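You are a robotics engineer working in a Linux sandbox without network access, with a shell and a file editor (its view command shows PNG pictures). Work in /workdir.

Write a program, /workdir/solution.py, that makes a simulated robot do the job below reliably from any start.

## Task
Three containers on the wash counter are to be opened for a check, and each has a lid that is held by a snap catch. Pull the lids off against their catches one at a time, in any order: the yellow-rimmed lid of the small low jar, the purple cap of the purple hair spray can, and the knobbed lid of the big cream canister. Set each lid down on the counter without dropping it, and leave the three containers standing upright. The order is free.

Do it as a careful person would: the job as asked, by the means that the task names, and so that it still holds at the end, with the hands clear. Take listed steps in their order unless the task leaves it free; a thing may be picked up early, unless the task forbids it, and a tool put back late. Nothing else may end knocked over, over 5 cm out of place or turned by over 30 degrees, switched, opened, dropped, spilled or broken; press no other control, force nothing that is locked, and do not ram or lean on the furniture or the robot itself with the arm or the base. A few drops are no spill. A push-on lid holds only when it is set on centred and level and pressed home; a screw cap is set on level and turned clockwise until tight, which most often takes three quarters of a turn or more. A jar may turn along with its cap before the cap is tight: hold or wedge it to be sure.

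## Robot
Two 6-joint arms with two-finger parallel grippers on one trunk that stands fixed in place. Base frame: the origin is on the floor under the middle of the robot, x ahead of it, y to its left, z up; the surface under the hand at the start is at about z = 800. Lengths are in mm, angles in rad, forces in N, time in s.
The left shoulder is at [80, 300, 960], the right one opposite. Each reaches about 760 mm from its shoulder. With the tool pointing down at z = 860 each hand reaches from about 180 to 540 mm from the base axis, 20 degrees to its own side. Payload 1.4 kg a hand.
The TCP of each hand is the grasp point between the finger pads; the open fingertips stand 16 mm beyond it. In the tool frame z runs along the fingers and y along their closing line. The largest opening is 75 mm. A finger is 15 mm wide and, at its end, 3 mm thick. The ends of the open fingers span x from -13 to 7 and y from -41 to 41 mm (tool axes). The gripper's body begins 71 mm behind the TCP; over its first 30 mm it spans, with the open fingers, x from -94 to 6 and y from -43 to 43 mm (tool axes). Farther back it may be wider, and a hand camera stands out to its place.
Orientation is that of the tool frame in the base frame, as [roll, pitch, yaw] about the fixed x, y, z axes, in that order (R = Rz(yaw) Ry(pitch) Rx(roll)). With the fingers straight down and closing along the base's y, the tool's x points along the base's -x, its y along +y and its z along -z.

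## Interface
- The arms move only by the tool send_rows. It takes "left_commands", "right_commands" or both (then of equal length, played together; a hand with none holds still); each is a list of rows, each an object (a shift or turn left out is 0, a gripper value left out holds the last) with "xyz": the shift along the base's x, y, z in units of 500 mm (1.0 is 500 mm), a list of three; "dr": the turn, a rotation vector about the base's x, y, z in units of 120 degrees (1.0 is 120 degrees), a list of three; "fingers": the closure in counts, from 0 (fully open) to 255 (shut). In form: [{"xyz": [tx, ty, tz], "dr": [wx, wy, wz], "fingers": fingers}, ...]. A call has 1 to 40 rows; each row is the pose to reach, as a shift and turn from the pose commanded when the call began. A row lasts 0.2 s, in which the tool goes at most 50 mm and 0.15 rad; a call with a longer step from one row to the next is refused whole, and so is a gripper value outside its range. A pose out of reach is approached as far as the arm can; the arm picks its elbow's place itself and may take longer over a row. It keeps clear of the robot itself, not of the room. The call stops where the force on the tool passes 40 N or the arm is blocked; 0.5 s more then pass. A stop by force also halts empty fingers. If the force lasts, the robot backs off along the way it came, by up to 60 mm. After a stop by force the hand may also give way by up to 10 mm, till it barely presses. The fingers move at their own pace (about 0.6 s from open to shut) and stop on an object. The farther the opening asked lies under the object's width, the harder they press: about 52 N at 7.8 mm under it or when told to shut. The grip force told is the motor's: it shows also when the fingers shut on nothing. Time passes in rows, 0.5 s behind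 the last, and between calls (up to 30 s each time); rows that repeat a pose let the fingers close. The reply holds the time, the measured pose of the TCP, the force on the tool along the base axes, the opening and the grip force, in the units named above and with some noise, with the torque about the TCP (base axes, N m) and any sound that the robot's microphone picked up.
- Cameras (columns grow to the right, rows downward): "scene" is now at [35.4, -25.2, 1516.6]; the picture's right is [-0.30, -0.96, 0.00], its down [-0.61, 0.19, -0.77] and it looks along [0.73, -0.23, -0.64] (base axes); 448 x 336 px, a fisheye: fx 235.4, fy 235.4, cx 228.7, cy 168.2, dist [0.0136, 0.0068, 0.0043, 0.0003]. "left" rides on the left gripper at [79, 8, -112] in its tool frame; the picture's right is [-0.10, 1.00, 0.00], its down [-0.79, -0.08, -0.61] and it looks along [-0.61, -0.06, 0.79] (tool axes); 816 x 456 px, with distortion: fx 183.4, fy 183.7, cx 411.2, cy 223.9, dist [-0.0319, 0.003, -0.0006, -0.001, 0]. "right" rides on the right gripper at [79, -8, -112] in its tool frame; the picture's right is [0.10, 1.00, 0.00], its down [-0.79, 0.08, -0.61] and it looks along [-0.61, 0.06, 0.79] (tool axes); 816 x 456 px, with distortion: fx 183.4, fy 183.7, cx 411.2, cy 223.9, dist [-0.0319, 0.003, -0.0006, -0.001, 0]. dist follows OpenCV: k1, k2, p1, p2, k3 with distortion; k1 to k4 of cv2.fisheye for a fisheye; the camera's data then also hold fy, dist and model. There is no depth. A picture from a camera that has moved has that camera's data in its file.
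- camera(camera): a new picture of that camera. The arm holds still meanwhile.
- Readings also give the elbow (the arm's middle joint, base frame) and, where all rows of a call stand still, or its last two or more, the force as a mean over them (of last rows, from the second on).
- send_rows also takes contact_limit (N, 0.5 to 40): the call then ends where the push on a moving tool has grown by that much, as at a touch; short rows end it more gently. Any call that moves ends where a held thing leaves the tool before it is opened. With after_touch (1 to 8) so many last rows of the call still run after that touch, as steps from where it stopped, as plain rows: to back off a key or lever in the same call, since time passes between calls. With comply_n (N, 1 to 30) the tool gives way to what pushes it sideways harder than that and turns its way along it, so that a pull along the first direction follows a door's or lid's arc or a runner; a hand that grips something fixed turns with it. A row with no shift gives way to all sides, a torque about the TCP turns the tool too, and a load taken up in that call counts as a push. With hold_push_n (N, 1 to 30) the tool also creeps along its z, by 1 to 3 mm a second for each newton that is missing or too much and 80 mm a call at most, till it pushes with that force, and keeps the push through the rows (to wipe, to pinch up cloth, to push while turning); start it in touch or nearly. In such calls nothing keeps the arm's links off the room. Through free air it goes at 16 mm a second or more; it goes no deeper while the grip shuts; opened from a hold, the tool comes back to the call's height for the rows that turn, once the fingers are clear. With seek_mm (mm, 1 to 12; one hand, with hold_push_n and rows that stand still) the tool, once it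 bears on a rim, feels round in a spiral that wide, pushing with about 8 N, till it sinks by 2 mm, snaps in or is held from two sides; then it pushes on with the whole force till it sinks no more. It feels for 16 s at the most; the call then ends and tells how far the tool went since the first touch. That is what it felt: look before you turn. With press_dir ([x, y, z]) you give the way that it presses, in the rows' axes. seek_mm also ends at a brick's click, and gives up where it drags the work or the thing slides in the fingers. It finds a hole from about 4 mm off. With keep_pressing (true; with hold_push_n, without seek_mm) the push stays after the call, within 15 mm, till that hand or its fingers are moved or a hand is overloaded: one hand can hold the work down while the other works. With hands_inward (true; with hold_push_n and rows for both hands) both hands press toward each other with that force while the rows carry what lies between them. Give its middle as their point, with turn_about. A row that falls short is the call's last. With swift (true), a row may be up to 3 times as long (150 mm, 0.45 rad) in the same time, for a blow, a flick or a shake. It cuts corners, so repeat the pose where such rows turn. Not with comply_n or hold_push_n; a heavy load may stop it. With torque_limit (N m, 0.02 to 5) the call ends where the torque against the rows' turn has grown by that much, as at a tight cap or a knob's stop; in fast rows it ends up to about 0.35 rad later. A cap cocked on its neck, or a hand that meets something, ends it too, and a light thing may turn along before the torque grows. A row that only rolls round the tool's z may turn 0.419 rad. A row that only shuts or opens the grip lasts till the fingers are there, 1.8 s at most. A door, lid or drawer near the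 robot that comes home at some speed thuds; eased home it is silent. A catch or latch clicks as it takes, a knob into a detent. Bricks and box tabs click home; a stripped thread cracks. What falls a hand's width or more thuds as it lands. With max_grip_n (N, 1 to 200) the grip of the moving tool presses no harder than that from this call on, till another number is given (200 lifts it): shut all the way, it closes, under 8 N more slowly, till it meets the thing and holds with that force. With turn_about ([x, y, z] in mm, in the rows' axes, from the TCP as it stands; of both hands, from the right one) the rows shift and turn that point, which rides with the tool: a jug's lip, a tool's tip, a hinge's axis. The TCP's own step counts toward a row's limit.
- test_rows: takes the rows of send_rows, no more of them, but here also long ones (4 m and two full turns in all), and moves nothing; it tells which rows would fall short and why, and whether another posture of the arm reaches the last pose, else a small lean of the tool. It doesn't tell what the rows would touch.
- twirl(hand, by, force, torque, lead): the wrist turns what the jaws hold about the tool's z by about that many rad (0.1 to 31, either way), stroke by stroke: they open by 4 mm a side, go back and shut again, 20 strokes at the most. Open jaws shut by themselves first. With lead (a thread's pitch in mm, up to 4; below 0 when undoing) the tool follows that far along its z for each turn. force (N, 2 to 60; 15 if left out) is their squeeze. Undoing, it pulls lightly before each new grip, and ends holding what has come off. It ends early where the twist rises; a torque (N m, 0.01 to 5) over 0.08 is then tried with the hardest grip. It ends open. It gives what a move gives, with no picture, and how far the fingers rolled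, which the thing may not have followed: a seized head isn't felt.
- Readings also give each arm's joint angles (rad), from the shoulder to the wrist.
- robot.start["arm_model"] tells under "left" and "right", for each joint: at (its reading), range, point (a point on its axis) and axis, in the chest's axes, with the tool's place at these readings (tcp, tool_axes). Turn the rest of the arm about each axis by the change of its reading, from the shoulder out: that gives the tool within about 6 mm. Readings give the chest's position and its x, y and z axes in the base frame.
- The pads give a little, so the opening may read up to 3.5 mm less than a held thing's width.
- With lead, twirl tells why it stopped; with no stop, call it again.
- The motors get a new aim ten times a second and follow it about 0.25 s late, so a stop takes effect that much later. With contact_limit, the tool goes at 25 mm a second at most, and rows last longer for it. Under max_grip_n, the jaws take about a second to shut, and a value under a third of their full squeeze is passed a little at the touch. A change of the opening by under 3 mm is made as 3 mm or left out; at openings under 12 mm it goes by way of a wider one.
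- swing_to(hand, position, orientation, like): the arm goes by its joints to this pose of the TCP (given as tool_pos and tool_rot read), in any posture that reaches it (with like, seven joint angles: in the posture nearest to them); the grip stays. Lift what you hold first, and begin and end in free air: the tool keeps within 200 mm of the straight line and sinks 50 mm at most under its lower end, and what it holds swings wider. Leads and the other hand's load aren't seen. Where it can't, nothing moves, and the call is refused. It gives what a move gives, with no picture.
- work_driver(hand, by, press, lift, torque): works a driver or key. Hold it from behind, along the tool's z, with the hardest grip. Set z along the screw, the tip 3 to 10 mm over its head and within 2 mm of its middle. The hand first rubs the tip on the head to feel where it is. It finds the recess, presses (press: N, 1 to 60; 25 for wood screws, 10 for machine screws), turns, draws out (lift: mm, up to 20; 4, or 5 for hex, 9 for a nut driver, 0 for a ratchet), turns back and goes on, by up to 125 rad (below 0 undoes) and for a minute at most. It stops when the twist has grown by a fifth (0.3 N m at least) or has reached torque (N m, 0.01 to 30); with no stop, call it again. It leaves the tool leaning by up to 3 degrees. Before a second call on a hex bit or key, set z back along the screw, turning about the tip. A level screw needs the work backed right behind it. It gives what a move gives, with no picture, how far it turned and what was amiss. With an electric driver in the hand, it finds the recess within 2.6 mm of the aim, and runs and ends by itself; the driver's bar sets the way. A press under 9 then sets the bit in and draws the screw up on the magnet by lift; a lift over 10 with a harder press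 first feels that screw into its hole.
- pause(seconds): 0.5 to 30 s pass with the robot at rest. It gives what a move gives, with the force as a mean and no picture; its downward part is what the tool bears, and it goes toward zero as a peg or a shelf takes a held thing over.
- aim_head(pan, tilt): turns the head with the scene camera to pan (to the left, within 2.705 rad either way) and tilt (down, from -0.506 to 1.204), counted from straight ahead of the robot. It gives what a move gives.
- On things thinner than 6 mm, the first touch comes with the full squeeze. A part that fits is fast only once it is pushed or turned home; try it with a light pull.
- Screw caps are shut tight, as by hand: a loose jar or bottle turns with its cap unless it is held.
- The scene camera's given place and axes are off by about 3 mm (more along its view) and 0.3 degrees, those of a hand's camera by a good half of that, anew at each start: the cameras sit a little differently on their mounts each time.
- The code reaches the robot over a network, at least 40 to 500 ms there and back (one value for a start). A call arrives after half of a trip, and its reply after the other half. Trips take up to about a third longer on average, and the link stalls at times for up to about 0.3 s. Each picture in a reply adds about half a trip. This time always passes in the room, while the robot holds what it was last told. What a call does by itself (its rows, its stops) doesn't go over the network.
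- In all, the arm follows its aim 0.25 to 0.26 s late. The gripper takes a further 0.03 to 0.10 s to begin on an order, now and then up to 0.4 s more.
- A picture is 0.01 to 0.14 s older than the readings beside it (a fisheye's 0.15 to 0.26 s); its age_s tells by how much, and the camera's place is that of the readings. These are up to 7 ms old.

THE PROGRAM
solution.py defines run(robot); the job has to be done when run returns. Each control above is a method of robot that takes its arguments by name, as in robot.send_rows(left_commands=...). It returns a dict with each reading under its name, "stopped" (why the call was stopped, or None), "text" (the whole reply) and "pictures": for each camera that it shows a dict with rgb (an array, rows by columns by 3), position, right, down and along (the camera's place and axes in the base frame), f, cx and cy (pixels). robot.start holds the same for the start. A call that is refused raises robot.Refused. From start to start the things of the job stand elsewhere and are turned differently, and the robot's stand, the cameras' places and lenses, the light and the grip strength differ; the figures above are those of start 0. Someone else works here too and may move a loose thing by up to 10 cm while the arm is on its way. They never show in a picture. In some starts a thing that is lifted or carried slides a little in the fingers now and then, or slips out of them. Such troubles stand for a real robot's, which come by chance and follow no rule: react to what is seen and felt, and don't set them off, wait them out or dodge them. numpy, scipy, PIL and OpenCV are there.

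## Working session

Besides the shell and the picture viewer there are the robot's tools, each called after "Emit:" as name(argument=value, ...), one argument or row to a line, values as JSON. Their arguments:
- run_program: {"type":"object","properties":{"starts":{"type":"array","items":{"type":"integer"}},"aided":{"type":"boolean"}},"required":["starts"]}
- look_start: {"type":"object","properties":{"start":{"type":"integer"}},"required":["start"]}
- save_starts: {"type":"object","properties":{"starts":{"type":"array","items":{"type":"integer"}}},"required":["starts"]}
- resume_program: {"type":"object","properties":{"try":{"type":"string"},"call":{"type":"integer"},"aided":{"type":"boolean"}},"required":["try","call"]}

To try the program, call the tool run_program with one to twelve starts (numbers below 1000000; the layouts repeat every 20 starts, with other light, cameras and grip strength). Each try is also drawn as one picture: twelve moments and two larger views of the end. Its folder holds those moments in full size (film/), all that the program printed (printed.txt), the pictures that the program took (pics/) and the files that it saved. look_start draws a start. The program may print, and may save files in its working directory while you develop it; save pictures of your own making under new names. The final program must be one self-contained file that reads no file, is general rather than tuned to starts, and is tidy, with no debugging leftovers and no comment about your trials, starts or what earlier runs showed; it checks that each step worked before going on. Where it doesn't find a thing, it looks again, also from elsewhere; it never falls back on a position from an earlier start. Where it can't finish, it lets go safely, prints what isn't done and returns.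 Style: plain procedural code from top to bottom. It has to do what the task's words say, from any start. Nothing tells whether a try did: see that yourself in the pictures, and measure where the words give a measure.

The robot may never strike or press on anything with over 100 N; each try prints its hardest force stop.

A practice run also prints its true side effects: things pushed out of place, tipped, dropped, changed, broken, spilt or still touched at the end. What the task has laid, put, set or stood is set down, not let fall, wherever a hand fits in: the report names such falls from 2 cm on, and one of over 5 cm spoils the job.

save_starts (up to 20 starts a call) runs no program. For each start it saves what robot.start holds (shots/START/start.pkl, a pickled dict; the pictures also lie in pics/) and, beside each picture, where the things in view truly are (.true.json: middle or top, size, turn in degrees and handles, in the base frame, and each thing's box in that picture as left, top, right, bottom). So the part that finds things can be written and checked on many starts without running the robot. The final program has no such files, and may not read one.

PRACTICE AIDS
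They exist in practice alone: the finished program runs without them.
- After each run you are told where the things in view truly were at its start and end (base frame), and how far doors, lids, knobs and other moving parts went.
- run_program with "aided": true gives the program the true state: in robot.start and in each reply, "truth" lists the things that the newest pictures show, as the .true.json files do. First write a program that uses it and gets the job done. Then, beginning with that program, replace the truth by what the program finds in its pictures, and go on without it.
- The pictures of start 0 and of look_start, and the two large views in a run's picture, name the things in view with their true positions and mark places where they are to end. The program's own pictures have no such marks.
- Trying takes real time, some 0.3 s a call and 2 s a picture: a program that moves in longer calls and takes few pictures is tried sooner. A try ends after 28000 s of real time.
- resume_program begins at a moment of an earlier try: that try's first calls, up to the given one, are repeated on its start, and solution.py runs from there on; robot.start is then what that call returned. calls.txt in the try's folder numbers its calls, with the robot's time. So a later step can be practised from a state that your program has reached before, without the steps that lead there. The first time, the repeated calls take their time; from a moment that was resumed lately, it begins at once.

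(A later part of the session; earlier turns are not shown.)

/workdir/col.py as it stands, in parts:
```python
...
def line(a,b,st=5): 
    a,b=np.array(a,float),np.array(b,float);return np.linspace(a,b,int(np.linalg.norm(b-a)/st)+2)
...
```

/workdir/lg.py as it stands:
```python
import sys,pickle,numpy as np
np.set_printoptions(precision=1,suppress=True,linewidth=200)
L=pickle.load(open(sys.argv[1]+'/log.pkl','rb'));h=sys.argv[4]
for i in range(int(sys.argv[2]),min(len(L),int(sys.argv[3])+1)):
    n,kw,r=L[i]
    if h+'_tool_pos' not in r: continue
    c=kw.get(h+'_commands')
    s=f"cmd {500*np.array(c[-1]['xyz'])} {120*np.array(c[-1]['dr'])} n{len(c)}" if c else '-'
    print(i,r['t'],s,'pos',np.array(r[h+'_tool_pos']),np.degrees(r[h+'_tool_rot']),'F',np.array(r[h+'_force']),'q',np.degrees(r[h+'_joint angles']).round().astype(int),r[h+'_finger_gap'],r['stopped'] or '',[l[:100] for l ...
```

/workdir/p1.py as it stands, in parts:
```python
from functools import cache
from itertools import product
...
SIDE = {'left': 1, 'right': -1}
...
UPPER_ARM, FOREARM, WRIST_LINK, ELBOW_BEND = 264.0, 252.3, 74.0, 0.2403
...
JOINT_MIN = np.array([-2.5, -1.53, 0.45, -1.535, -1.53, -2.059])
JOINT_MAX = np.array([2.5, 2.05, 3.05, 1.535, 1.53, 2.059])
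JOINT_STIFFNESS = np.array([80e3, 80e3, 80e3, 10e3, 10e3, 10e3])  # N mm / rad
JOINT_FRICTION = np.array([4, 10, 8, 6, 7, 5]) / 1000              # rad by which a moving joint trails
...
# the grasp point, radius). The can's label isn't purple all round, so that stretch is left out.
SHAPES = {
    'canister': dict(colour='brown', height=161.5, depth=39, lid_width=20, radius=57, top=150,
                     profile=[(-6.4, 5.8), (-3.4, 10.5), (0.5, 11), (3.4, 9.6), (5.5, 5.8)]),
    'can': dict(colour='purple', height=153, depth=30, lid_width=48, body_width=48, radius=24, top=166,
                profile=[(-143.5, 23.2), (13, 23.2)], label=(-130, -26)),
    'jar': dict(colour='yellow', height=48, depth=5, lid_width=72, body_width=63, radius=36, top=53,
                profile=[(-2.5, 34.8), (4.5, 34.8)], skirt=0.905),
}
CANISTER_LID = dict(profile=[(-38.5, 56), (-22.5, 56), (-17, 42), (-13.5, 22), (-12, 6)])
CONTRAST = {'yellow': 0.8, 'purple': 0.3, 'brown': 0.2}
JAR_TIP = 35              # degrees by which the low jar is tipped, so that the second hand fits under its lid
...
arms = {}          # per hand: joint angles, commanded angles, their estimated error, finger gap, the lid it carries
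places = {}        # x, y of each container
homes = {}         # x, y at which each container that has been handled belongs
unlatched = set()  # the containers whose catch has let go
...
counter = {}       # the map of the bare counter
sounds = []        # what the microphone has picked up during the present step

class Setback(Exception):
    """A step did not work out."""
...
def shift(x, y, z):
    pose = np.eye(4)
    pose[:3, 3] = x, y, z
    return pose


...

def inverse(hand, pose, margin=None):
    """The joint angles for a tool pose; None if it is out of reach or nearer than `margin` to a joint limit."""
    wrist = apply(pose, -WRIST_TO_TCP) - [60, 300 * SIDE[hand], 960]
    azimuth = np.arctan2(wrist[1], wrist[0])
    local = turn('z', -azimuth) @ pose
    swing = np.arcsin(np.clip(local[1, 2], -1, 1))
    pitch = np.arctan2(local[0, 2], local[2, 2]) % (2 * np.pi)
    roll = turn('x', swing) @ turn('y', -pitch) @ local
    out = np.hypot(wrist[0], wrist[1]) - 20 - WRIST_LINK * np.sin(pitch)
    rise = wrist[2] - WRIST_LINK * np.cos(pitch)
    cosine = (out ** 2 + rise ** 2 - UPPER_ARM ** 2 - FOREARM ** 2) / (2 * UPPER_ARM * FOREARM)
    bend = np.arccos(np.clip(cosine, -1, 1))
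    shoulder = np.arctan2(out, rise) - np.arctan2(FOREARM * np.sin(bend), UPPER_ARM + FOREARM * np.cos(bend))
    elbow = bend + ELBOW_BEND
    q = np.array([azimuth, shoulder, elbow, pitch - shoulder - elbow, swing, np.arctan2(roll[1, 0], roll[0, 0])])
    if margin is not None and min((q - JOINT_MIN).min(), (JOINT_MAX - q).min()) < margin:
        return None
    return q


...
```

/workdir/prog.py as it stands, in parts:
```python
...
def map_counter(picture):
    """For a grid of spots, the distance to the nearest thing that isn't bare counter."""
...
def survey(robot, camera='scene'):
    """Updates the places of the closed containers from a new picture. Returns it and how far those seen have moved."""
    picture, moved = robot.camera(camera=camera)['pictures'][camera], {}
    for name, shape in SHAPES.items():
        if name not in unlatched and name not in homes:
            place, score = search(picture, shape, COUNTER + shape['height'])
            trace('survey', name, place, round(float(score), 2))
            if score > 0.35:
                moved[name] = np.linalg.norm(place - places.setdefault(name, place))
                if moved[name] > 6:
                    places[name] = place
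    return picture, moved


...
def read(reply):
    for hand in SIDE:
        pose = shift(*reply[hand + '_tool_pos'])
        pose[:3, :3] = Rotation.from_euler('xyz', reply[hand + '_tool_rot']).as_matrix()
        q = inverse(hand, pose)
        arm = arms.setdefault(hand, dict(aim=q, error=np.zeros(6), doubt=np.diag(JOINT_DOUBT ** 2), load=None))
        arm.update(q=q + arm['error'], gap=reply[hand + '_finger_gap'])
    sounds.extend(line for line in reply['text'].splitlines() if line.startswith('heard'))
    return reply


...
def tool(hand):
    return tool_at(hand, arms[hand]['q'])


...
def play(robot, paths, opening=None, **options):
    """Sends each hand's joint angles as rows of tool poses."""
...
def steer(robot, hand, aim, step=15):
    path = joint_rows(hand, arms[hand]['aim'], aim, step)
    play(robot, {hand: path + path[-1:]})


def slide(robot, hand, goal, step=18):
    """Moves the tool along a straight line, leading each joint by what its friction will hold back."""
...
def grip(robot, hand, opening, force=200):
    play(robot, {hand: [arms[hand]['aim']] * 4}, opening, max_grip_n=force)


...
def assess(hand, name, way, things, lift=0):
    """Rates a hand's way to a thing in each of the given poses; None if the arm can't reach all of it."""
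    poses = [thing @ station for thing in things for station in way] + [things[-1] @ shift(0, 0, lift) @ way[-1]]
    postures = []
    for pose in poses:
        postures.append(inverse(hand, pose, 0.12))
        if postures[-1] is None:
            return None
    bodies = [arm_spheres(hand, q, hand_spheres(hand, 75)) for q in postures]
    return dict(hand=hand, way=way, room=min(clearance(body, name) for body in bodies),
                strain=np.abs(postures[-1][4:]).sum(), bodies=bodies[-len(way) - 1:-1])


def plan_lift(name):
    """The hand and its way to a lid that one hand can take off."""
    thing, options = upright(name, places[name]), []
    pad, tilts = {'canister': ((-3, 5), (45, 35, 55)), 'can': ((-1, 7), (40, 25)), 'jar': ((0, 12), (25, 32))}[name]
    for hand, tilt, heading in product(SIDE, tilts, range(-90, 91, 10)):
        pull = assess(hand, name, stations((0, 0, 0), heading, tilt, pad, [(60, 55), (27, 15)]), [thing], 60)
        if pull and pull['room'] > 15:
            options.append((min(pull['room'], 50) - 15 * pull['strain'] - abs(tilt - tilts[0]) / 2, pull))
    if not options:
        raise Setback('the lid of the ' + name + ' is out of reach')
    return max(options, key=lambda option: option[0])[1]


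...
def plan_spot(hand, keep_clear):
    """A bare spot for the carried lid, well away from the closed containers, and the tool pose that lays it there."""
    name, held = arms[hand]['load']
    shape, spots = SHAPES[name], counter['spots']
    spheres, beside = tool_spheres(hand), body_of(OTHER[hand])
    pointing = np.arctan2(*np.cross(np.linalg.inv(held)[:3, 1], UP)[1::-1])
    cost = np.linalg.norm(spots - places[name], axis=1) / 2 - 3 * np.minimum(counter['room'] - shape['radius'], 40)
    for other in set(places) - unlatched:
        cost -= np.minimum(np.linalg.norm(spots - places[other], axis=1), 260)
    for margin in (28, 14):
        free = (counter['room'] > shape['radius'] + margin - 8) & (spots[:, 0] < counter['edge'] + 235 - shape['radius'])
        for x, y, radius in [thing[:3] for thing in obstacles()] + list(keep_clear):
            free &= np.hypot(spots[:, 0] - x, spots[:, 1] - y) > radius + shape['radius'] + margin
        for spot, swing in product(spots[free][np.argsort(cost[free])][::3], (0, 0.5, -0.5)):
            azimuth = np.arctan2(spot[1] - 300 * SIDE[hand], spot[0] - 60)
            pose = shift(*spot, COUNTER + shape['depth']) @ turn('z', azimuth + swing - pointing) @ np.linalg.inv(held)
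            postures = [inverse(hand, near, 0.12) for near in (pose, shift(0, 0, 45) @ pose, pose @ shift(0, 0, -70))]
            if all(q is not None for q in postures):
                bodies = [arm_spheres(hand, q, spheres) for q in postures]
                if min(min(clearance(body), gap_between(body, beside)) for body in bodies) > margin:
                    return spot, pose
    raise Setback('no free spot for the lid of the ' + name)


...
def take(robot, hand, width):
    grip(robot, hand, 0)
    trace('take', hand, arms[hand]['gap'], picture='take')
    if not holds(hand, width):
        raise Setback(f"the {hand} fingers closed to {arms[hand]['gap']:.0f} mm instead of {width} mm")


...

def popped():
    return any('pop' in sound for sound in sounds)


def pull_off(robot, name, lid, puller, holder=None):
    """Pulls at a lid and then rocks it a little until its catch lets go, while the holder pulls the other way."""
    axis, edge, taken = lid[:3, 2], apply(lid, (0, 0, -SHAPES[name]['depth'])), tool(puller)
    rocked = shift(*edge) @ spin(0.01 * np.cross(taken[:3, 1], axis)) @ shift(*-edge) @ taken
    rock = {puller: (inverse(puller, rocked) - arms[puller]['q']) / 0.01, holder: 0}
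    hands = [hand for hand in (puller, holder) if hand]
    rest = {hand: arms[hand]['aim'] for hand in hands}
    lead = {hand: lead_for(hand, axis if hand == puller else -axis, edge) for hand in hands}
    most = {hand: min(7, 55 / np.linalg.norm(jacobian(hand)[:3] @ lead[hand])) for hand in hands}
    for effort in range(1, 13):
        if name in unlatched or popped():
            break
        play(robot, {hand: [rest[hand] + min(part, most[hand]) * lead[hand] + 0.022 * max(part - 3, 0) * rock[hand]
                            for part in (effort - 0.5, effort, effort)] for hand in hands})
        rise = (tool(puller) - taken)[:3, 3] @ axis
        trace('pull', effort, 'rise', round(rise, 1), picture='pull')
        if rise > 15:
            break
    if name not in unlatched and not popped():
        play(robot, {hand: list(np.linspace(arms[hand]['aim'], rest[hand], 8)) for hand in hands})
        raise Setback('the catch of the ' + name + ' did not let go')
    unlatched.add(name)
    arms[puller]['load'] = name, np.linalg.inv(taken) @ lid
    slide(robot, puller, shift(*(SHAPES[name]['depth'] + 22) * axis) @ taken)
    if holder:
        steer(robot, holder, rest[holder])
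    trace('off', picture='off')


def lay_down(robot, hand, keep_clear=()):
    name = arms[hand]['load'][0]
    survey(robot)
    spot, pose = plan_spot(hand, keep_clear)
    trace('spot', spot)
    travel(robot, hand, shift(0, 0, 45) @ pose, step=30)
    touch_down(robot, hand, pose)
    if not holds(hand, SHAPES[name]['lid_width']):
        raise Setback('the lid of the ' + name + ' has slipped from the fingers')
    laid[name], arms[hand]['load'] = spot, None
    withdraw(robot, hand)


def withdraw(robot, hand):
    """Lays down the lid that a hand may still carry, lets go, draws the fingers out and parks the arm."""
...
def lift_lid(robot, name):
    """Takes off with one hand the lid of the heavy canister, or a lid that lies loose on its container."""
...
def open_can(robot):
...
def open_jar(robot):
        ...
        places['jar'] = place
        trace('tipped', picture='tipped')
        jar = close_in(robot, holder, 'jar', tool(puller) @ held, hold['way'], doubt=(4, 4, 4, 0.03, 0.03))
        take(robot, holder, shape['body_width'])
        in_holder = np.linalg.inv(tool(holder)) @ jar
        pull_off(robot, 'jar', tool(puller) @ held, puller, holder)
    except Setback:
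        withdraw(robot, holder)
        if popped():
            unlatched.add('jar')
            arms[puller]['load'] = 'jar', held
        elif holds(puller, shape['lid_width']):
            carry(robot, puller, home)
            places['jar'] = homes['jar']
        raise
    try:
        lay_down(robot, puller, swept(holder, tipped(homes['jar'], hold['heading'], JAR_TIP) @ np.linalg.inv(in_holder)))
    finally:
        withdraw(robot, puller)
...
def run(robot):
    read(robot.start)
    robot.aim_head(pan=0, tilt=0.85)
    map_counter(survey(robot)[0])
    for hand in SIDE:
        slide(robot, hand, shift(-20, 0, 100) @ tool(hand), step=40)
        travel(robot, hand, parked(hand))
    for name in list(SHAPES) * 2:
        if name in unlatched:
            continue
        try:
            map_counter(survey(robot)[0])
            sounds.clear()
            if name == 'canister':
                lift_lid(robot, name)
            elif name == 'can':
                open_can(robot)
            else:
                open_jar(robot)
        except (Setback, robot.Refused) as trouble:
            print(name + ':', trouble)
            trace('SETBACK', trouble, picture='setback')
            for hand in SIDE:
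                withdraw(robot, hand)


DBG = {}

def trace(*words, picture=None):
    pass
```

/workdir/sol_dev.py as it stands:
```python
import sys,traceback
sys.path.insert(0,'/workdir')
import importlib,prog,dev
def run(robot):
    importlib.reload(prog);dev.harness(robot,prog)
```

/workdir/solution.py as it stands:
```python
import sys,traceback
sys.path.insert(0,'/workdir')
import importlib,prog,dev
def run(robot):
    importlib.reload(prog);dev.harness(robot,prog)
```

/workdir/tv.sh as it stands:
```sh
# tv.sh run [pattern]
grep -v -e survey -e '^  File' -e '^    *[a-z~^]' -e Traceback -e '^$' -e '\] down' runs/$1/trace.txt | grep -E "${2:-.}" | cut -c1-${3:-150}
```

```bash
cd /workdir; mkdir -p bak; cp p1.py p2.py p3.py bak/; python3 - <<'E'
import re
p1=open('p1.py').read();p2=open('p2.py').read();p3=open('p3.py').read()
def sub(s,a,b,n=1):
    assert s.count(a)>=1,a
    return s.replace(a,b) if n==0 else s.replace(a,b,n)
p1=sub(p1,"JOINT_STIFFNESS =","JOINT_MARGIN = np.array([0.12, 0.12, 0.28, 0.12, 0.12, 0.12])      # what a plan leaves to each limit\nJOINT_STIFFNESS =")
p1=sub(p1,'''def inverse(hand, pose, margin=None):
    """The joint angles for a tool pose; None if it is out of reach or nearer than `margin` to a joint limit."""''','''def inverse(hand, pose):
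    """The joint angles for a tool pose; beyond its reach, the arm stretches towards it."""''')
p1=sub(p1,"bend = np.arccos(np.clip(cosine, -1, 1))","bend = max(np.arccos(np.clip(cosine, -1, 1)), JOINT_MIN[2] - ELBOW_BEND)")
p1=sub(p1,'''    q = np.array([azimuth, shoulder, elbow, pitch - shoulder - elbow, swing, np.arctan2(roll[1, 0], roll[0, 0])])
    if margin is not None and min((q - JOINT_MIN).min(), (JOINT_MAX - q).min()) < margin:
        return None
    return q
''','''    return np.array([azimuth, shoulder, elbow, pitch - shoulder - elbow, swing, np.arctan2(roll[1, 0], roll[0, 0])])


def postures_for(hand, poses):
    """The joint angles for each pose, or None if one of them comes near a joint's limit."""
    postures = []
    for pose in poses:
        postures.append(inverse(hand, pose))
        if np.any(np.minimum(postures[-1] - JOINT_MIN, JOINT_MAX - postures[-1]) < JOINT_MARGIN):
            return None
    return postures
''')
old=p1[p1.index("SHAPES = {"):p1.index("CONTRAST =")]
p1=p1.replace(old,'''SHAPES = {
    'jar': dict(colour='yellow', height=48, depth=5, lid_width=72, body_width=63, radius=36, top=53,
                profile=[(-2.5, 34.8), (4.5, 34.8)], skirt=0.905),
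    'can': dict(colour='purple', height=153, depth=30, lid_width=48, body_width=48, radius=24, top=166,
                profile=[(-143.5, 23.2), (13, 23.2)], label=(-130, -26)),
    'canister': dict(colour='brown', height=161.5, depth=39, lid_width=20, radius=56, top=150,
                     profile=[(-6.4, 5.5), (-3.4, 10), (0.5, 10.5), (3.4, 9.2), (5.5, 5.5)]),
}
CANISTER_LID = dict(profile=[(-38.5, 54), (-22.5, 54), (-17, 40.5), (-13.5, 21), (-12, 6)])
''')
p2=sub(p2,'''    postures = []
    for pose in poses:
        postures.append(inverse(hand, pose, 0.12))
        if postures[-1] is None:
            return None
''','''    postures = postures_for(hand, poses)
    if postures is None:
        return None
''')
p2=sub(p2,'''            postures = [inverse(hand, near, 0.12) for near in (pose, shift(0, 0, 45) @ pose, pose @ shift(0, 0, -70))]
            if all(q is not None for q in postures):''','''            postures = postures_for(hand, (pose, shift(0, 0, 45) @ pose, pose @ shift(0, 0, -70)))
            if postures:''')
p2=sub(p2,"'canister': ((-3, 5), (45, 35, 55))","'canister': ((-1, 8.5), (45, 35, 55))")
open('p1.py','w').write(p1);open('p2.py','w').write(p2)
E
cat p1.py p2.py p3.py > prog.py; cat pt.py; (time python3 pt.py can) 2>&1 | tail -26; (time python3 pt.py jar) 2>&1 | tail -26
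```

```text
import prog,dev,time,sys,pickle,glob
from prog import *
from col import layouts
prog.trace=lambda *a,**k: print(*a,end=' | ')
for s,L in enumerate(layouts()):
    places.update(jar=L['jar'],can=L['can'],canister=L['tin']);counter['edge']=L['jar'][0]-138;print(s,end=' ')
    unlatched.add('canister')
    t=time.time()
    try: r=plan_pair(sys.argv[1],getattr(prog,sys.argv[1]+'_pairs'))
    except Setback as e: print('FAIL',e,end=' ')
    print(round(time.time()-t,1))
0 plan can left -80 0 aside [-25.   0.] pull 90 53 apart 16 room 84 86 | 0.6
1 plan can left -90 10 aside [-75. -50.] pull 80 53 apart 16 room 74 94 | 1.1
2 plan can right 100 0 aside [0. 0.] pull 280 53 apart 21 room 35 63 | 0.1
3 plan can right 110 50 aside [-25. -25.] pull 290 53 apart 21 room 32 144 | 0.3
4 plan can left -80 0 aside [0. 0.] pull 100 40 apart 20 room 77 61 | 0.5
5 plan can left -80 10 aside [-50. -75.] pull 90 53 apart 16 room 48 43 | 2.9
6 plan can right 100 20 aside [-50. -25.] pull 280 53 apart 21 room 29 116 | 0.4
7 plan can left -90 10 aside [-75. -25.] pull 80 53 apart 16 room 75 92 | 0.8
8 plan can left -90 0 aside [0. 0.] pull 80 53 apart 16 room 28 35 | 0.1
9 plan can right 100 0 aside [0. 0.] pull 290 53 apart 16 room 48 88 | 0.1
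10 plan can left -90 10 aside [-25. -25.] pull 90 53 apart 21 room 31 38 | 0.8
11 plan can left -90 0 aside [0. 0.] pull 80 53 apart 16 room 49 67 | 0.1
12 plan can left -80 0 aside [0. 0.] pull 100 53 apart 21 room 96 69 | 0.3
13 plan can right 100 40 aside [-75.  50.] pull 290 53 apart 16 room 32 146 | 2.0
14 plan can left -80 0 aside [0. 0.] pull 100 40 apart 20 room 76 60 | 0.3
15 plan can left -90 10 aside [-25. -25.] pull 80 53 apart 16 room 70 90 | 0.7
16 plan can right 100 10 aside [  0. -25.] pull 290 53 apart 16 room 46 120 | 0.2
17 plan can left -80 10 aside [-100. -100.] pull 90 53 apart 16 room 92 93 | 3.4
18 plan can left -90 0 aside [0. 0.] pull 90 40 apart 20 room 75 66 | 0.3
19 plan can left -80 0 aside [0. 0.] pull 90 53 apart 16 room 79 41 | 0.3

real	0m16.218s
user	0m14.395s
sys	0m1.373s
0 plan jar right 70 None aside [-25. -50.] pull -20 25 apart 12 room 41 34 | 3.1
1 plan jar left -60 None aside [-50.  50.] pull 30 25 apart 12 room 98 29 | 1.1
2 plan jar right 50 None aside [0. 0.] pull -40 25 apart 12 room 68 55 | 0.3
3 plan jar right 50 None aside [0. 0.] pull -40 25 apart 12 room 68 53 | 0.2
4 plan jar left -40 None aside [-50.  50.] pull 50 25 apart 12 room 32 27 | 3.3
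5 plan jar right 40 None aside [-25. -50.] pull -35 25 apart 10 room 54 31 | 3.0
6 plan jar right 60 None aside [0. 0.] pull -30 32 apart 9 room 54 66 | 0.1
7 plan jar left -60 None aside [-50.  50.] pull 30 25 apart 12 room 65 29 | 1.5
8 plan jar left -50 None aside [-50.  50.] pull 40 25 apart 12 room 59 32 | 3.6
9 plan jar right 60 None aside [0. 0.] pull -30 25 apart 12 room 58 54 | 0.3
10 plan jar right 70 None aside [-25. -50.] pull -20 25 apart 12 room 41 33 | 3.1
11 plan jar right 70 None aside [-25. -25.] pull -35 32 apart 7 room 28 30 | 0.9
12 plan jar right 60 None aside [-25. -25.] pull -30 25 apart 12 room 53 27 | 1.7
13 plan jar right 60 None aside [0. 0.] pull -30 25 apart 12 room 58 49 | 0.2
14 plan jar left -50 None aside [-50.  50.] pull 40 25 apart 12 room 43 32 | 2.4
15 plan jar right 60 None aside [-25. -50.] pull -15 25 apart 10 room 55 30 | 1.7
16 plan jar right 50 None aside [0. 0.] pull -40 25 apart 12 room 68 55 | 0.2
17 plan jar right 70 None aside [0. 0.] pull -20 25 apart 12 room 43 38 | 0.2
18 plan jar left -50 None aside [-50.  50.] pull 40 25 apart 12 room 47 32 | 2.0
19 plan jar left -50 None aside [-50.  50.] pull 40 25 apart 12 room 34 32 | 3.4

real	0m32.962s
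user	0m30.796s
sys	0m2.202s
```

```bash
cd /workdir; python3 - <<'E'
import re
p1=open('p1.py').read();p2=open('p2.py').read();p3=open('p3.py').read()
def sub(s,a,b,n=1):
    assert s.count(a)>=1,a
    return s.replace(a,b) if n==0 else s.replace(a,b,n)
p1=sub(p1,"from functools import cache","import re\nfrom functools import cache")
p1=sub(p1,"sounds = []        # what the microphone has picked up during the present step","job = {}           # the container being worked on, and whether a hand holds it")
p1=sub(p1,"x, y at which each container that has been handled belongs","x, y at which a container belongs that has been taken aside")
p2=sub(p2,"""    sounds.extend(line for line in reply['text'].splitlines() if line.startswith('heard'))
""","""    heard = re.findall('pop|snap', ' '.join(re.findall('heard.*', reply['text'])))
    if heard and job:
        (unlatched.add if heard[-1] == 'pop' else unlatched.discard)(job['name'])
""")
p2=sub(p2,"if name not in unlatched and name not in homes:","if name not in unlatched and job != dict(name=name, held=True):")
p3=sub(p3,'''def popped():
    return any('pop' in sound for sound in sounds)


''','')
old=p3[p3.index("    for effort in range(1, 13):"):p3.index("def lay_down")]
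p3=p3.replace(old,'''    for effort in range(1, 13):
        if name in unlatched or (tool(puller) - taken)[:3, 3] @ axis > 15:
            break
        play(robot, {hand: [rest[hand] + min(part, most[hand]) * lead[hand] + 0.022 * max(part - 3, 0) * rock[hand]
                            for part in (effort - 0.5, effort, effort)] for hand in hands})
        trace('pull', effort, 'rise', round((tool(puller) - taken)[:3, 3] @ axis, 1), picture='pull')
    if name in unlatched:
        slide(robot, puller, shift(*(SHAPES[name]['depth'] + 20) * axis) @ taken, step=12)
    rise = (tool(puller) - taken)[:3, 3] @ axis
    trace('off', round(rise, 1), picture='off')
    if name not in unlatched or rise < SHAPES[name]['depth'] + 4:
        play(robot, {hand: list(np.linspace(arms[hand]['aim'], rest[hand], 12)) for hand in hands})
        raise Setback('the lid of the ' + name + ' did not come off')
    arms[puller]['load'] = name, np.linalg.inv(taken) @ lid
    if holder:
        steer(robot, holder, rest[holder])


''')
p3=sub(p3,'''    grip(robot, hand, 0)
    trace('take\'''','''    job['held'] = True
    grip(robot, hand, 0)
    trace('take\'''')
p3=sub(p3,'''        if popped():
            unlatched.add('jar')
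''','''        if 'jar' in unlatched:
''')
old=p3[p3.index("    for name in list(SHAPES) * 2:"):p3.index("DBG = {}")]
p3=p3.replace(old,'''    for _, name, _ in product(range(2), SHAPES, range(3)):
        if name in unlatched:
            continue
        try:
            job.update(name=name, held=False)
            map_counter(survey(robot)[0])
            if name == 'canister':
                lift_lid(robot, name)
            elif name == 'can':
                open_can(robot)
            else:
                open_jar(robot)
        except (Setback, robot.Refused) as trouble:
            print(name + ':', trouble)
            trace('SETBACK', trouble, picture='setback')
            for hand in SIDE:
                withdraw(robot, hand)


''')
open('p1.py','w').write(p1);open('p2.py','w').write(p2);open('p3.py','w').write(p3)
E
cat p1.py p2.py p3.py > prog.py; python3 -c "import prog"; cp sol_dev.py solution.py
```

```text
(no output)
```

Emit:
run_program(
  starts=[101,102,103,105,108,117],
  aided=true,
)

```text
start 101: the program ran to its end; ended at 305 s after 183 calls; force stops 0; side effects: none; picture: runs/019_start101/film.png
truly, at the start (base frame, mm): body butter jar middle [550.0, -150.0, 825.0], turned -90.0 degrees; hair spray can middle [601.0, 91.0, 877.0], turned 62.0 degrees; canister middle [657.0, -292.0, 869.0], turned -91.0 degrees; lid middle [550.0, -150.0, 848.0], turned -90.0 degrees; lid middle [654.0, -290.0, 945.0], turned -91.0 degrees; lid middle [601.0, 91.0, 944.0], turned 62.0 degrees; top left vanity drawer middle [650.0, 310.0, 678.0], slid to 0.0 (shut 0.0, open 465.0); second left vanity drawer middle [650.0, 310.0, 547.0], slid to 0.0 (shut 0.0, open 465.0); hairbrush middle [776.0, 463.0, 820.0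], turned -42.0 degrees; towel middle [797.0, -165.0, 841.0], its own corners [[691.0, 17.0, 806.0], [684.0, -342.0, 814.0], [906.0, -345.0, 834.0], [906.0, 20.0, 832.0]], 45% lying open; top right vanity drawer middle [650.0, -604.0, 678.0], slid to 0.0 (shut 0.0, open 465.0)
truly, at the end (base frame, mm): body butter jar middle [554.0, -139.0, 825.0], turned -80.0 degrees; hair spray can middle [601.0, 90.0, 877.0], turned 62.0 degrees; canister middle [656.0, -292.0, 870.0], turned -91.0 degrees; lid middle [537.0, -372.0, 822.0], turned -99.0 degrees; lid middle [499.0, -244.0, 805.0], turned -113.0 degrees; lid middle [517.0, -43.0, 821.0], turned 2.0 degrees
truly, parts that move: top left vanity drawer slides from 0 (shut) to 465 (open) mm: 0 at the start, 0 to 0 on the way, 0 at the end; second left vanity drawer slides from 0 (shut) to 465 (open) mm: 0 at the start, 0 to 0 on the way, 0 at the end; top right vanity drawer slides from 0 (shut) to 465 (open) mm: 0 at the start, 0 to 0 on the way, 0 at the end; pop-up plug slides from 0 (shut) to 11 (open) mm: -0 at the start, -0 to -0 on the way, -0 at the end; second right vanity drawer slides from 0 (shut) to 465 (open) mm: 0 at the start, 0 to 0 on the way, 0 at the end

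start 102: the program ran to its end; ended at 294 s after 162 calls; force stops 0; side effects: none; picture: runs/019_start102/film.png
truly, at the start (base frame, mm): body butter jar middle [400.0, -100.0, 825.0], turned -90.0 degrees; hair spray can middle [483.0, 157.0, 877.0], turned -46.0 degrees; canister middle [507.0, -242.0, 869.0], turned -91.0 degrees; lid middle [483.0, 157.0, 944.0], turned -46.0 degrees; lid middle [504.0, -240.0, 945.0], turned -91.0 degrees; lid middle [400.0, -100.0, 848.0], turned -90.0 degrees; top left vanity drawer middle [500.0, 360.0, 678.0], slid to 0.0 (shut 0.0, open 465.0); hairbrush middle [626.0, 513.0, 820.0], turned -42.0 degrees; second left vanity drawer middle [500.0, 360.0, 547.0], slid to 0.0 (shut 0.0, open 465.0); top right vanity drawer middle [500.0, -554.0, 678.0], slid to 0.0 (shut 0.0, open 465.0); towel middle [647.0, -115.0, 841.0], its own corners [[541.0, 67.0, 806.0], [534.0, -292.0, 814.0], [756.0, -295.0, 834.0], [756.0, 70.0, 832.0]], 45% lying open
truly, at the end (base frame, mm): body butter jar middle [406.0, -90.0, 825.0], turned -84.0 degrees; hair spray can middle [479.0, 160.0, 877.0], turned -47.0 degrees; canister middle [507.0, -242.0, 870.0], turned -91.0 degrees; lid middle [376.0, -238.0, 822.0], turned -90.0 degrees; lid middle [479.0, 160.0, 945.0], turned -46.0 degrees; top left vanity drawer middle [500.0, 360.0, 678.0], slid to 0.0 (shut 0.0, open 465.0); hairbrush middle [626.0, 513.0, 820.0], turned -42.0 degrees; top right vanity drawer middle [500.0, -554.0, 678.0], slid to 0.0 (shut 0.0, open 465.0); lid middle [349.0, 22.0, 805.0], turned -121.0 degrees
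truly, parts that move: top left vanity drawer slides from 0 (shut) to 465 (open) mm: 0 at the start, 0 to 0 on the way, 0 at the end; second left vanity drawer slides from 0 (shut) to 465 (open) mm: 0 at the start, 0 to 0 on the way, 0 at the end; top right vanity drawer slides from 0 (shut) to 465 (open) mm: 0 at the start, 0 to 0 on the way, 0 at the end; pop-up plug slides from 0 (shut) to 11 (open) mm: -0 at the start, -0 to -0 on the way, -0 at the end
can: the lid of the can did not come off

start 103: the program ran to its end; ended at 302 s after 184 calls; force stops 0; side effects: none; picture: runs/019_start103/film.png
truly, at the start (base frame, mm): body butter jar middle [450.0, 0.0, 825.0], turned -90.0 degrees; hair spray can middle [470.0, 256.0, 877.0], turned 45.0 degrees; canister middle [557.0, -142.0, 869.0], turned -91.0 degrees; lid middle [470.0, 256.0, 944.0], turned 45.0 degrees; lid middle [554.0, -140.0, 945.0], turned -91.0 degrees; top right vanity drawer middle [550.0, -454.0, 678.0], slid to 0.0 (shut 0.0, open 465.0); lid middle [450.0, 0.0, 848.0], turned -90.0 degrees; top left vanity drawer middle [550.0, 460.0, 678.0], slid to 0.0 (shut 0.0, open 465.0); second right vanity drawer middle [550.0, -454.0, 547.0], slid to 0.0 (shut 0.0, open 465.0); cleaning cloth middle [785.0, -382.0, 815.0], its own corners [[728.0, -374.0, 822.0], [812.0, -396.0, 834.0], [846.0, -313.0, 804.0], [765.0, -307.0, 813.0]], 41% lying open; towel middle [697.0, -15.0, 841.0], its own corners [[591.0, 167.0, 806.0], [584.0, -192.0, 814.0], [806.0, -195.0, 834.0], [806.0, 170.0, 832.0]], 45% lying open; second left vanity drawer middle [550.0, 460.0, 547.0], slid to 0.0 (shut 0.0, open 465.0)
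truly, at the end (base frame, mm): body butter jar middle [449.0, 1.0, 825.0], turned -95.0 degrees; hair spray can middle [466.0, 253.0, 877.0], turned 45.0 degrees; canister middle [557.0, -142.0, 870.0], turned -91.0 degrees; lid middle [395.0, 299.0, 821.0], turned 142.0 degrees; lid middle [396.0, 106.0, 805.0], turned -52.0 degrees; lid middle [418.0, -119.0, 822.0], turned -83.0 degrees; top left vanity drawer middle [550.0, 460.0, 678.0], slid to 0.0 (shut 0.0, open 465.0); top right vanity drawer middle [550.0, -454.0, 678.0], slid to 0.0 (shut 0.0, open 465.0)
truly, parts that move: top right vanity drawer slides from 0 (shut) to 465 (open) mm: 0 at the start, 0 to 0 on the way, 0 at the end; top left vanity drawer slides from 0 (shut) to 465 (open) mm: 0 at the start, 0 to 0 on the way, 0 at the end; second right vanity drawer slides from 0 (shut) to 465 (open) mm: 0 at the start, 0 to 0 on the way, 0 at the end; second left vanity drawer slides from 0 (shut) to 465 (open) mm: 0 at the start, 0 to 0 on the way, 0 at the end; pop-up plug slides from 0 (shut) to 11 (open) mm: -0 at the start, -0 to -0 on the way, -0 at the end

start 105: the program ran to its end; ended at 223 s after 175 calls; force stops 0; side effects: none; picture: runs/019_start105/film.png
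truly, at the start (base frame, mm): body butter jar middle [450.0, 50.0, 825.0], turned -90.0 degrees; hair spray can middle [496.0, 202.0, 877.0], turned 69.0 degrees; canister middle [557.0, -92.0, 869.0], turned -91.0 degrees; lid middle [496.0, 202.0, 944.0], turned 69.0 degrees; lid middle [450.0, 50.0, 848.0], turned -90.0 degrees; lid middle [554.0, -90.0, 945.0], turned -91.0 degrees; top right vanity drawer middle [550.0, -404.0, 678.0], slid to 0.0 (shut 0.0, open 465.0); top left vanity drawer middle [550.0, 510.0, 678.0], slid to 0.0 (shut 0.0, open 465.0); second right vanity drawer middle [550.0, -404.0, 547.0], slid to 0.0 (shut 0.0, open 465.0); cleaning cloth middle [785.0, -332.0, 815.0], its own corners [[728.0, -324.0, 822.0], [812.0, -346.0, 834.0], [846.0, -263.0, 804.0], [765.0, -257.0, 813.0]], 41% lying open; towel middle [697.0, 35.0, 841.0], its own corners [[591.0, 217.0, 806.0], [584.0, -142.0, 814.0], [806.0, -145.0, 834.0], [806.0, 220.0, 832.0]], 45% lying open; second left vanity drawer middle [550.0, 510.0, 547.0], slid to 0.0 (shut 0.0, open 465.0)
truly, at the end (base frame, mm): body butter jar middle [450.0, 63.0, 825.0], turned -97.0 degrees; hair spray can middle [498.0, 199.0, 877.0], turned 68.0 degrees; canister middle [558.0, -93.0, 869.0], turned -91.0 degrees; lid middle [390.0, 435.0, 805.0], turned -64.0 degrees; lid middle [498.0, -239.0, 822.0], turned -103.0 degrees; top right vanity drawer middle [550.0, -404.0, 678.0], slid to 0.0 (shut 0.0, open 465.0); lid middle [376.0, 14.0, 821.0], turned -5.0 degrees; top left vanity drawer middle [550.0, 510.0, 678.0], slid to 0.0 (shut 0.0, open 465.0)
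truly, parts that move: top right vanity drawer slides from 0 (shut) to 465 (open) mm: 0 at the start, 0 to 0 on the way, 0 at the end; top left vanity drawer slides from 0 (shut) to 465 (open) mm: 0 at the start, 0 to 0 on the way, 0 at the end; second right vanity drawer slides from 0 (shut) to 465 (open) mm: 0 at the start, 0 to 0 on the way, 0 at the end; second left vanity drawer slides from 0 (shut) to 465 (open) mm: 0 at the start, 0 to 0 on the way, 0 at the end; third left vanity drawer slides from 0 (shut) to 465 (open) mm: 0 at the start, 0 to 0 on the way, 0 at the end; pop-up plug slides from 0 (shut) to 11 (open) mm: -0 at the start, -0 to -0 on the way, -0 at the end

start 108: the program ran to its end; ended at 239 s after 170 calls; force stops 0; side effects: none; picture: runs/019_start108/film.png
truly, at the start (base frame, mm): body butter jar middle [450.0, -50.0, 825.0], turned -90.0 degrees; hair spray can middle [520.0, 67.0, 877.0], turned 150.0 degrees; canister middle [557.0, -192.0, 869.0], turned -91.0 degrees; lid middle [554.0, -190.0, 945.0], turned -91.0 degrees; lid middle [450.0, -50.0, 848.0], turned -90.0 degrees; lid middle [520.0, 67.0, 944.0], turned 150.0 degrees; top left vanity drawer middle [550.0, 410.0, 678.0], slid to 0.0 (shut 0.0, open 465.0); top right vanity drawer middle [550.0, -504.0, 678.0], slid to 0.0 (shut 0.0, open 465.0); towel middle [697.0, -65.0, 841.0], its own corners [[591.0, 117.0, 806.0], [584.0, -242.0, 814.0], [806.0, -245.0, 834.0], [806.0, 120.0, 832.0]], 45% lying open; second left vanity drawer middle [550.0, 410.0, 547.0], slid to 0.0 (shut 0.0, open 465.0); hairbrush middle [676.0, 563.0, 820.0], turned -42.0 degrees; cleaning cloth middle [785.0, -432.0, 815.0], its own corners [[728.0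, -424.0, 822.0], [812.0, -446.0, 834.0], [846.0, -363.0, 804.0], [765.0, -357.0, 813.0]], 41% lying open; second right vanity drawer middle [550.0, -504.0, 547.0], slid to 0.0 (shut 0.0, open 465.0)
truly, at the end (base frame, mm): body butter jar middle [454.0, -64.0, 825.0], turned -91.0 degrees; hair spray can middle [518.0, 68.0, 877.0], turned 150.0 degrees; canister middle [555.0, -192.0, 869.0], turned -91.0 degrees; lid middle [497.0, -323.0, 822.0], turned -102.0 degrees; lid middle [388.0, -162.0, 805.0], turned -107.0 degrees; lid middle [405.0, 45.0, 821.0], turned 66.0 degrees; top left vanity drawer middle [550.0, 410.0, 678.0], slid to 0.0 (shut 0.0, open 465.0); top right vanity drawer middle [550.0, -504.0, 678.0], slid to 0.0 (shut 0.0, open 465.0)
truly, parts that move: top left vanity drawer slides from 0 (shut) to 465 (open) mm: 0 at the start, 0 to 0 on the way, 0 at the end; top right vanity drawer slides from 0 (shut) to 465 (open) mm: 0 at the start, 0 to 0 on the way, 0 at the end; second left vanity drawer slides from 0 (shut) to 465 (open) mm: 0 at the start, 0 to 0 on the way, 0 at the end; second right vanity drawer slides from 0 (shut) to 465 (open) mm: 0 at the start, 0 to 0 on the way, 0 at the end; pop-up plug slides from 0 (shut) to 11 (open) mm: -0 at the start, -0 to -0 on the way, -0 at the end

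start 117: the program ran to its end; ended at 189 s after 121 calls; force stops 0; side effects: none; picture: runs/019_start117/film.png
truly, at the start (base frame, mm): body butter jar middle [500.0, 0.0, 825.0], turned -90.0 degrees; hair spray can middle [551.0, 224.0, 877.0], turned 102.0 degrees; canister middle [607.0, -142.0, 869.0], turned -91.0 degrees; lid middle [551.0, 224.0, 944.0], turned 102.0 degrees; lid middle [604.0, -140.0, 945.0], turned -91.0 degrees; lid middle [500.0, 0.0, 848.0], turned -90.0 degrees; top right vanity drawer middle [600.0, -454.0, 678.0], slid to 0.0 (shut 0.0, open 465.0); top left vanity drawer middle [600.0, 460.0, 678.0], slid to 0.0 (shut 0.0, open 465.0); second right vanity drawer middle [600.0, -454.0, 547.0], slid to 0.0 (shut 0.0, open 465.0); second left vanity drawer middle [600.0, 460.0, 547.0], slid to 0.0 (shut 0.0, open 465.0)
truly, at the end (base frame, mm): body butter jar middle [510.0, 9.0, 825.0], turned -97.0 degrees; hair spray can middle [551.0, 224.0, 877.0], turned 102.0 degrees; canister middle [607.0, -141.0, 870.0], turned -91.0 degrees; lid middle [551.0, 224.0, 944.0], turned 102.0 degrees; lid middle [447.0, 102.0, 805.0], turned -76.0 degrees; lid middle [476.0, -115.0, 822.0], turned -85.0 degrees; top left vanity drawer middle [600.0, 460.0, 678.0], slid to 0.0 (shut 0.0, open 465.0)
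truly, parts that move: top right vanity drawer slides from 0 (shut) to 465 (open) mm: 0 at the start, 0 to 0 on the way, 0 at the end; top left vanity drawer slides from 0 (shut) to 465 (open) mm: 0 at the start, 0 to 0 on the way, 0 at the end; second right vanity drawer slides from 0 (shut) to 465 (open) mm: 0 at the start, 0 to 0 on the way, 0 at the end; second left vanity drawer slides from 0 (shut) to 465 (open) mm: 0 at the start, 0 to 0 on the way, 0 at the end; pop-up plug slides from 0 (shut) to 11 (open) mm: -0 at the start, -0 to -0 on the way, -0 at the end
can: the hands do not fit round the can
can: the hands do not fit round the can
can: the hands do not fit round the can
can: the hands do not fit round the can
can: the hands do not fit round the can
can: the hands do not fit round the can
```

```bash
cd /workdir; ./tv.sh 019_start102 . 170 | sed -n '/plan can/,/SETBACK/p'; python3 lg.py runs/019_start102 95 125 left | cut -c1-190
```

```text
[82] plan can right 100 0 aside [0. 0.] pull 280 53 apart 21 room 38 75 
[85] look right can [ 7.9  5.1 -5.9] [-0.4 -2.4] share 0.79 surprise 2.0 
[86] settled right 2.6 
[87] look right can [-2.3  0.5  1.6] [0.2 0. ] share 0.79 surprise 0.5 
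[89] settled right 0.8 
[91] take right 47.2  ~ can [479, 156, 877] 1° cap [478, 156, 944] 1°
[94] look left can [-5.1 -4.2  3.6] [-0.4  0.5] share 0.58 surprise 1.3 
[95] settled left 2.4 
[96] look left can [1.  0.6 0.2] [0.1 0.2] share 0.55 surprise 0.3 
[97] settled left 0.7 
[99] take left 46.4  ~ can [478, 157, 877] 0° cap [478, 157, 944] 0°
[101] pull 1 rise 0.1  ~ can [479, 157, 877] 0° cap [478, 157, 944] 0°
[103] pull 2 rise 0.2  ~ can [479, 157, 877] 0° cap [478, 157, 944] 0°
[105] pull 3 rise 0.4  ~ can [479, 157, 877] 0° cap [478, 157, 944] 0°
[107] pull 4 rise 0.5  ~ can [478, 157, 877] 0° cap [478, 157, 944] 1°
[109] pull 5 rise 0.7  ~ can [478, 157, 877] 1° cap [476, 157, 945] 1°
[111] pull 6 rise 0.6  ~ can [477, 157, 878] 2° cap [475, 157, 945] 2°
[113] pull 7 rise 0.9  ~ can [476, 158, 878] 2° cap [474, 158, 945] 2°
[115] pull 8 rise 1.0  ~ can [476, 159, 878] 3° cap [473, 158, 945] 3°
[117] pull 9 rise 1.0  ~ can [475, 160, 878] 4° cap [471, 159, 945] 4°
[119] pull 10 rise 1.2  ~ can [475, 161, 879] 4° cap [470, 160, 946] 4°
[121] pull 11 rise 1.0  ~ can [474, 162, 879] 5° cap [469, 161, 946] 5°
[123] pull 12 rise 1.1  ~ can [474, 162, 879] 6° cap [468, 161, 946] 6°
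[124] off 1.1  ~ can [474, 163, 879] 6° cap [468, 161, 946] 6°
   # 125 214.5 send_rows ['heard: pop']
[135] SETBACK the lid of the can did not come off  ~ can [479, 160, 877] 0° cap [479, 160, 945] 0°
95 176.4 cmd [ -1.7 -33.1 -24.1] [-0.9  0.3 -0.2] n5 pos [472.1 190.6 976. ] [-176.4   53.7  103.8] F [4.  0.6 1.7] q [  0  24   0  84  59  37 -71] 74.9  
97 179.1 cmd [  6.1 -24.4 -29.8] [1.2 1.3 0.2] n5 pos [477.8 164.9 953.8] [-176.    53.6  104. ] F [0.  0.6 1.8] q [  4  25   0  87  50  38 -66] 74.9  
98 181.1 cmd [0. 0. 0.] [0. 0. 0.] n4 pos [478.5 165.7 952.3] [-175.9   53.   104.5] F [-0.2 -0.1  1.4] q [  4  25   0  87  50  39 -65] 46.4  
100 183.5 cmd [ 1.6 -1.5  4.4] [-0.6 -0.8 -0.2] n3 pos [478.6 165.5 952.4] [-176.    53.   104.4] F [-1.7  1.2  0.4] q [  4  25   0  87  50  39 -65] 46.4  
102 185.7 cmd [ 1.6 -1.5  4.5] [-0.6 -0.8 -0.2] n3 pos [478.7 165.4 952.5] [-176.    53.   104.4] F [-4.1  0.6 -2.2] q [  4  25   0  87  50  39 -65] 46.4  
104 188.1 cmd [ 1.5 -1.5  4.5] [-0.6 -0.8 -0.2] n3 pos [478.7 165.3 952.7] [-176.    53.   104.4] F [ 1.5  1.5 -0.9] q [  4  25   0  87  50  39 -65] 46.4  
106 190.6 cmd [ 0.6 -1.6  4.6] [-0.4 -2.  -0.2] n3 pos [478.5 165.3 952.8] [-176.3   53.1  104.3] F [5.4 2.8 1. ] q [  4  25   0  88  49  39 -65] 46.4  
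108 192.9 cmd [ 0.5 -1.6  4.6] [-0.4 -2.  -0.2] n3 pos [476.9 165.3 952.9] [-177.5   53.3  103.9] F [ 6.   2.4 -0.4] q [  4  24   0  90  47  39 -64] 46.4  
110 195.3 cmd [ 0.3 -1.6  4.7] [-0.4 -2.  -0.2] n3 pos [475.4 165.8 952.8] [-178.4   53.5  103.6] F [ 6.3  2.5 -2. ] q [  4  23   0  92  45  39 -63] 46.4  
112 197.6 cmd [ 0.1 -1.6  4.8] [-0.4 -2.  -0.2] n3 pos [474.4 166.1 953. ] [-179.3   53.7  103.1] F [ 6.4  2.7 -2.7] q [  4  22   0  93  44  39 -63] 46.4  
114 200.0 cmd [-1.1 -0.1  0.1] [ 0.2 -1.2  0. ] n3 pos [472.7 166.6 953.1] [179.4  53.7 102.5] F [ 8.2  2.6 -1.1] q [  4  21   0  95  42  40 -63] 46.4  
116 202.4 cmd [-1.2 -0.1  0.1] [ 0.2 -1.2  0.1] n3 pos [470.5 167.4 953. ] [177.8  53.8 101.7] F [ 7.1  2.3 -0.6] q [  4  19   0  97  40  40 -62] 46.4  
118 204.7 cmd [-1.3 -0.1  0.1] [ 0.2 -1.2  0.1] n3 pos [469.5 167.9 953.1] [176.5  53.8 100.9] F [ 7.6  2.6 -2.8] q [  4  18   0  98  39  40 -62] 46.4  
120 207.3 cmd [-1.3 -0.1  0.2] [ 0.2 -1.2  0.1] n3 pos [468.  168.6 952.9] [174.9  54.  100. ] F [ 9.   4.7 -1.1] q [  4  17   0 100  37  41 -61] 46.4  
122 209.5 cmd [-1.4 -0.1  0.2] [ 0.2 -1.2  0.1] n3 pos [467.1 168.8 952.9] [173.6  54.1  99.1] F [ 9.5  4.9 -2.4] q [  4  16   0 102  35  41 -61] 46.4  
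125 214.5 cmd [  0.2  11.4 -32.9] [ 2.4 16.4  1.4] n12 pos [477.6 166.8 953.9] [-176.6   52.4  104.2] F [-5.5 -0.5 -0.4] q [  4  25   0  88  50  40 -65] 46.4  ['heard: pop']
```

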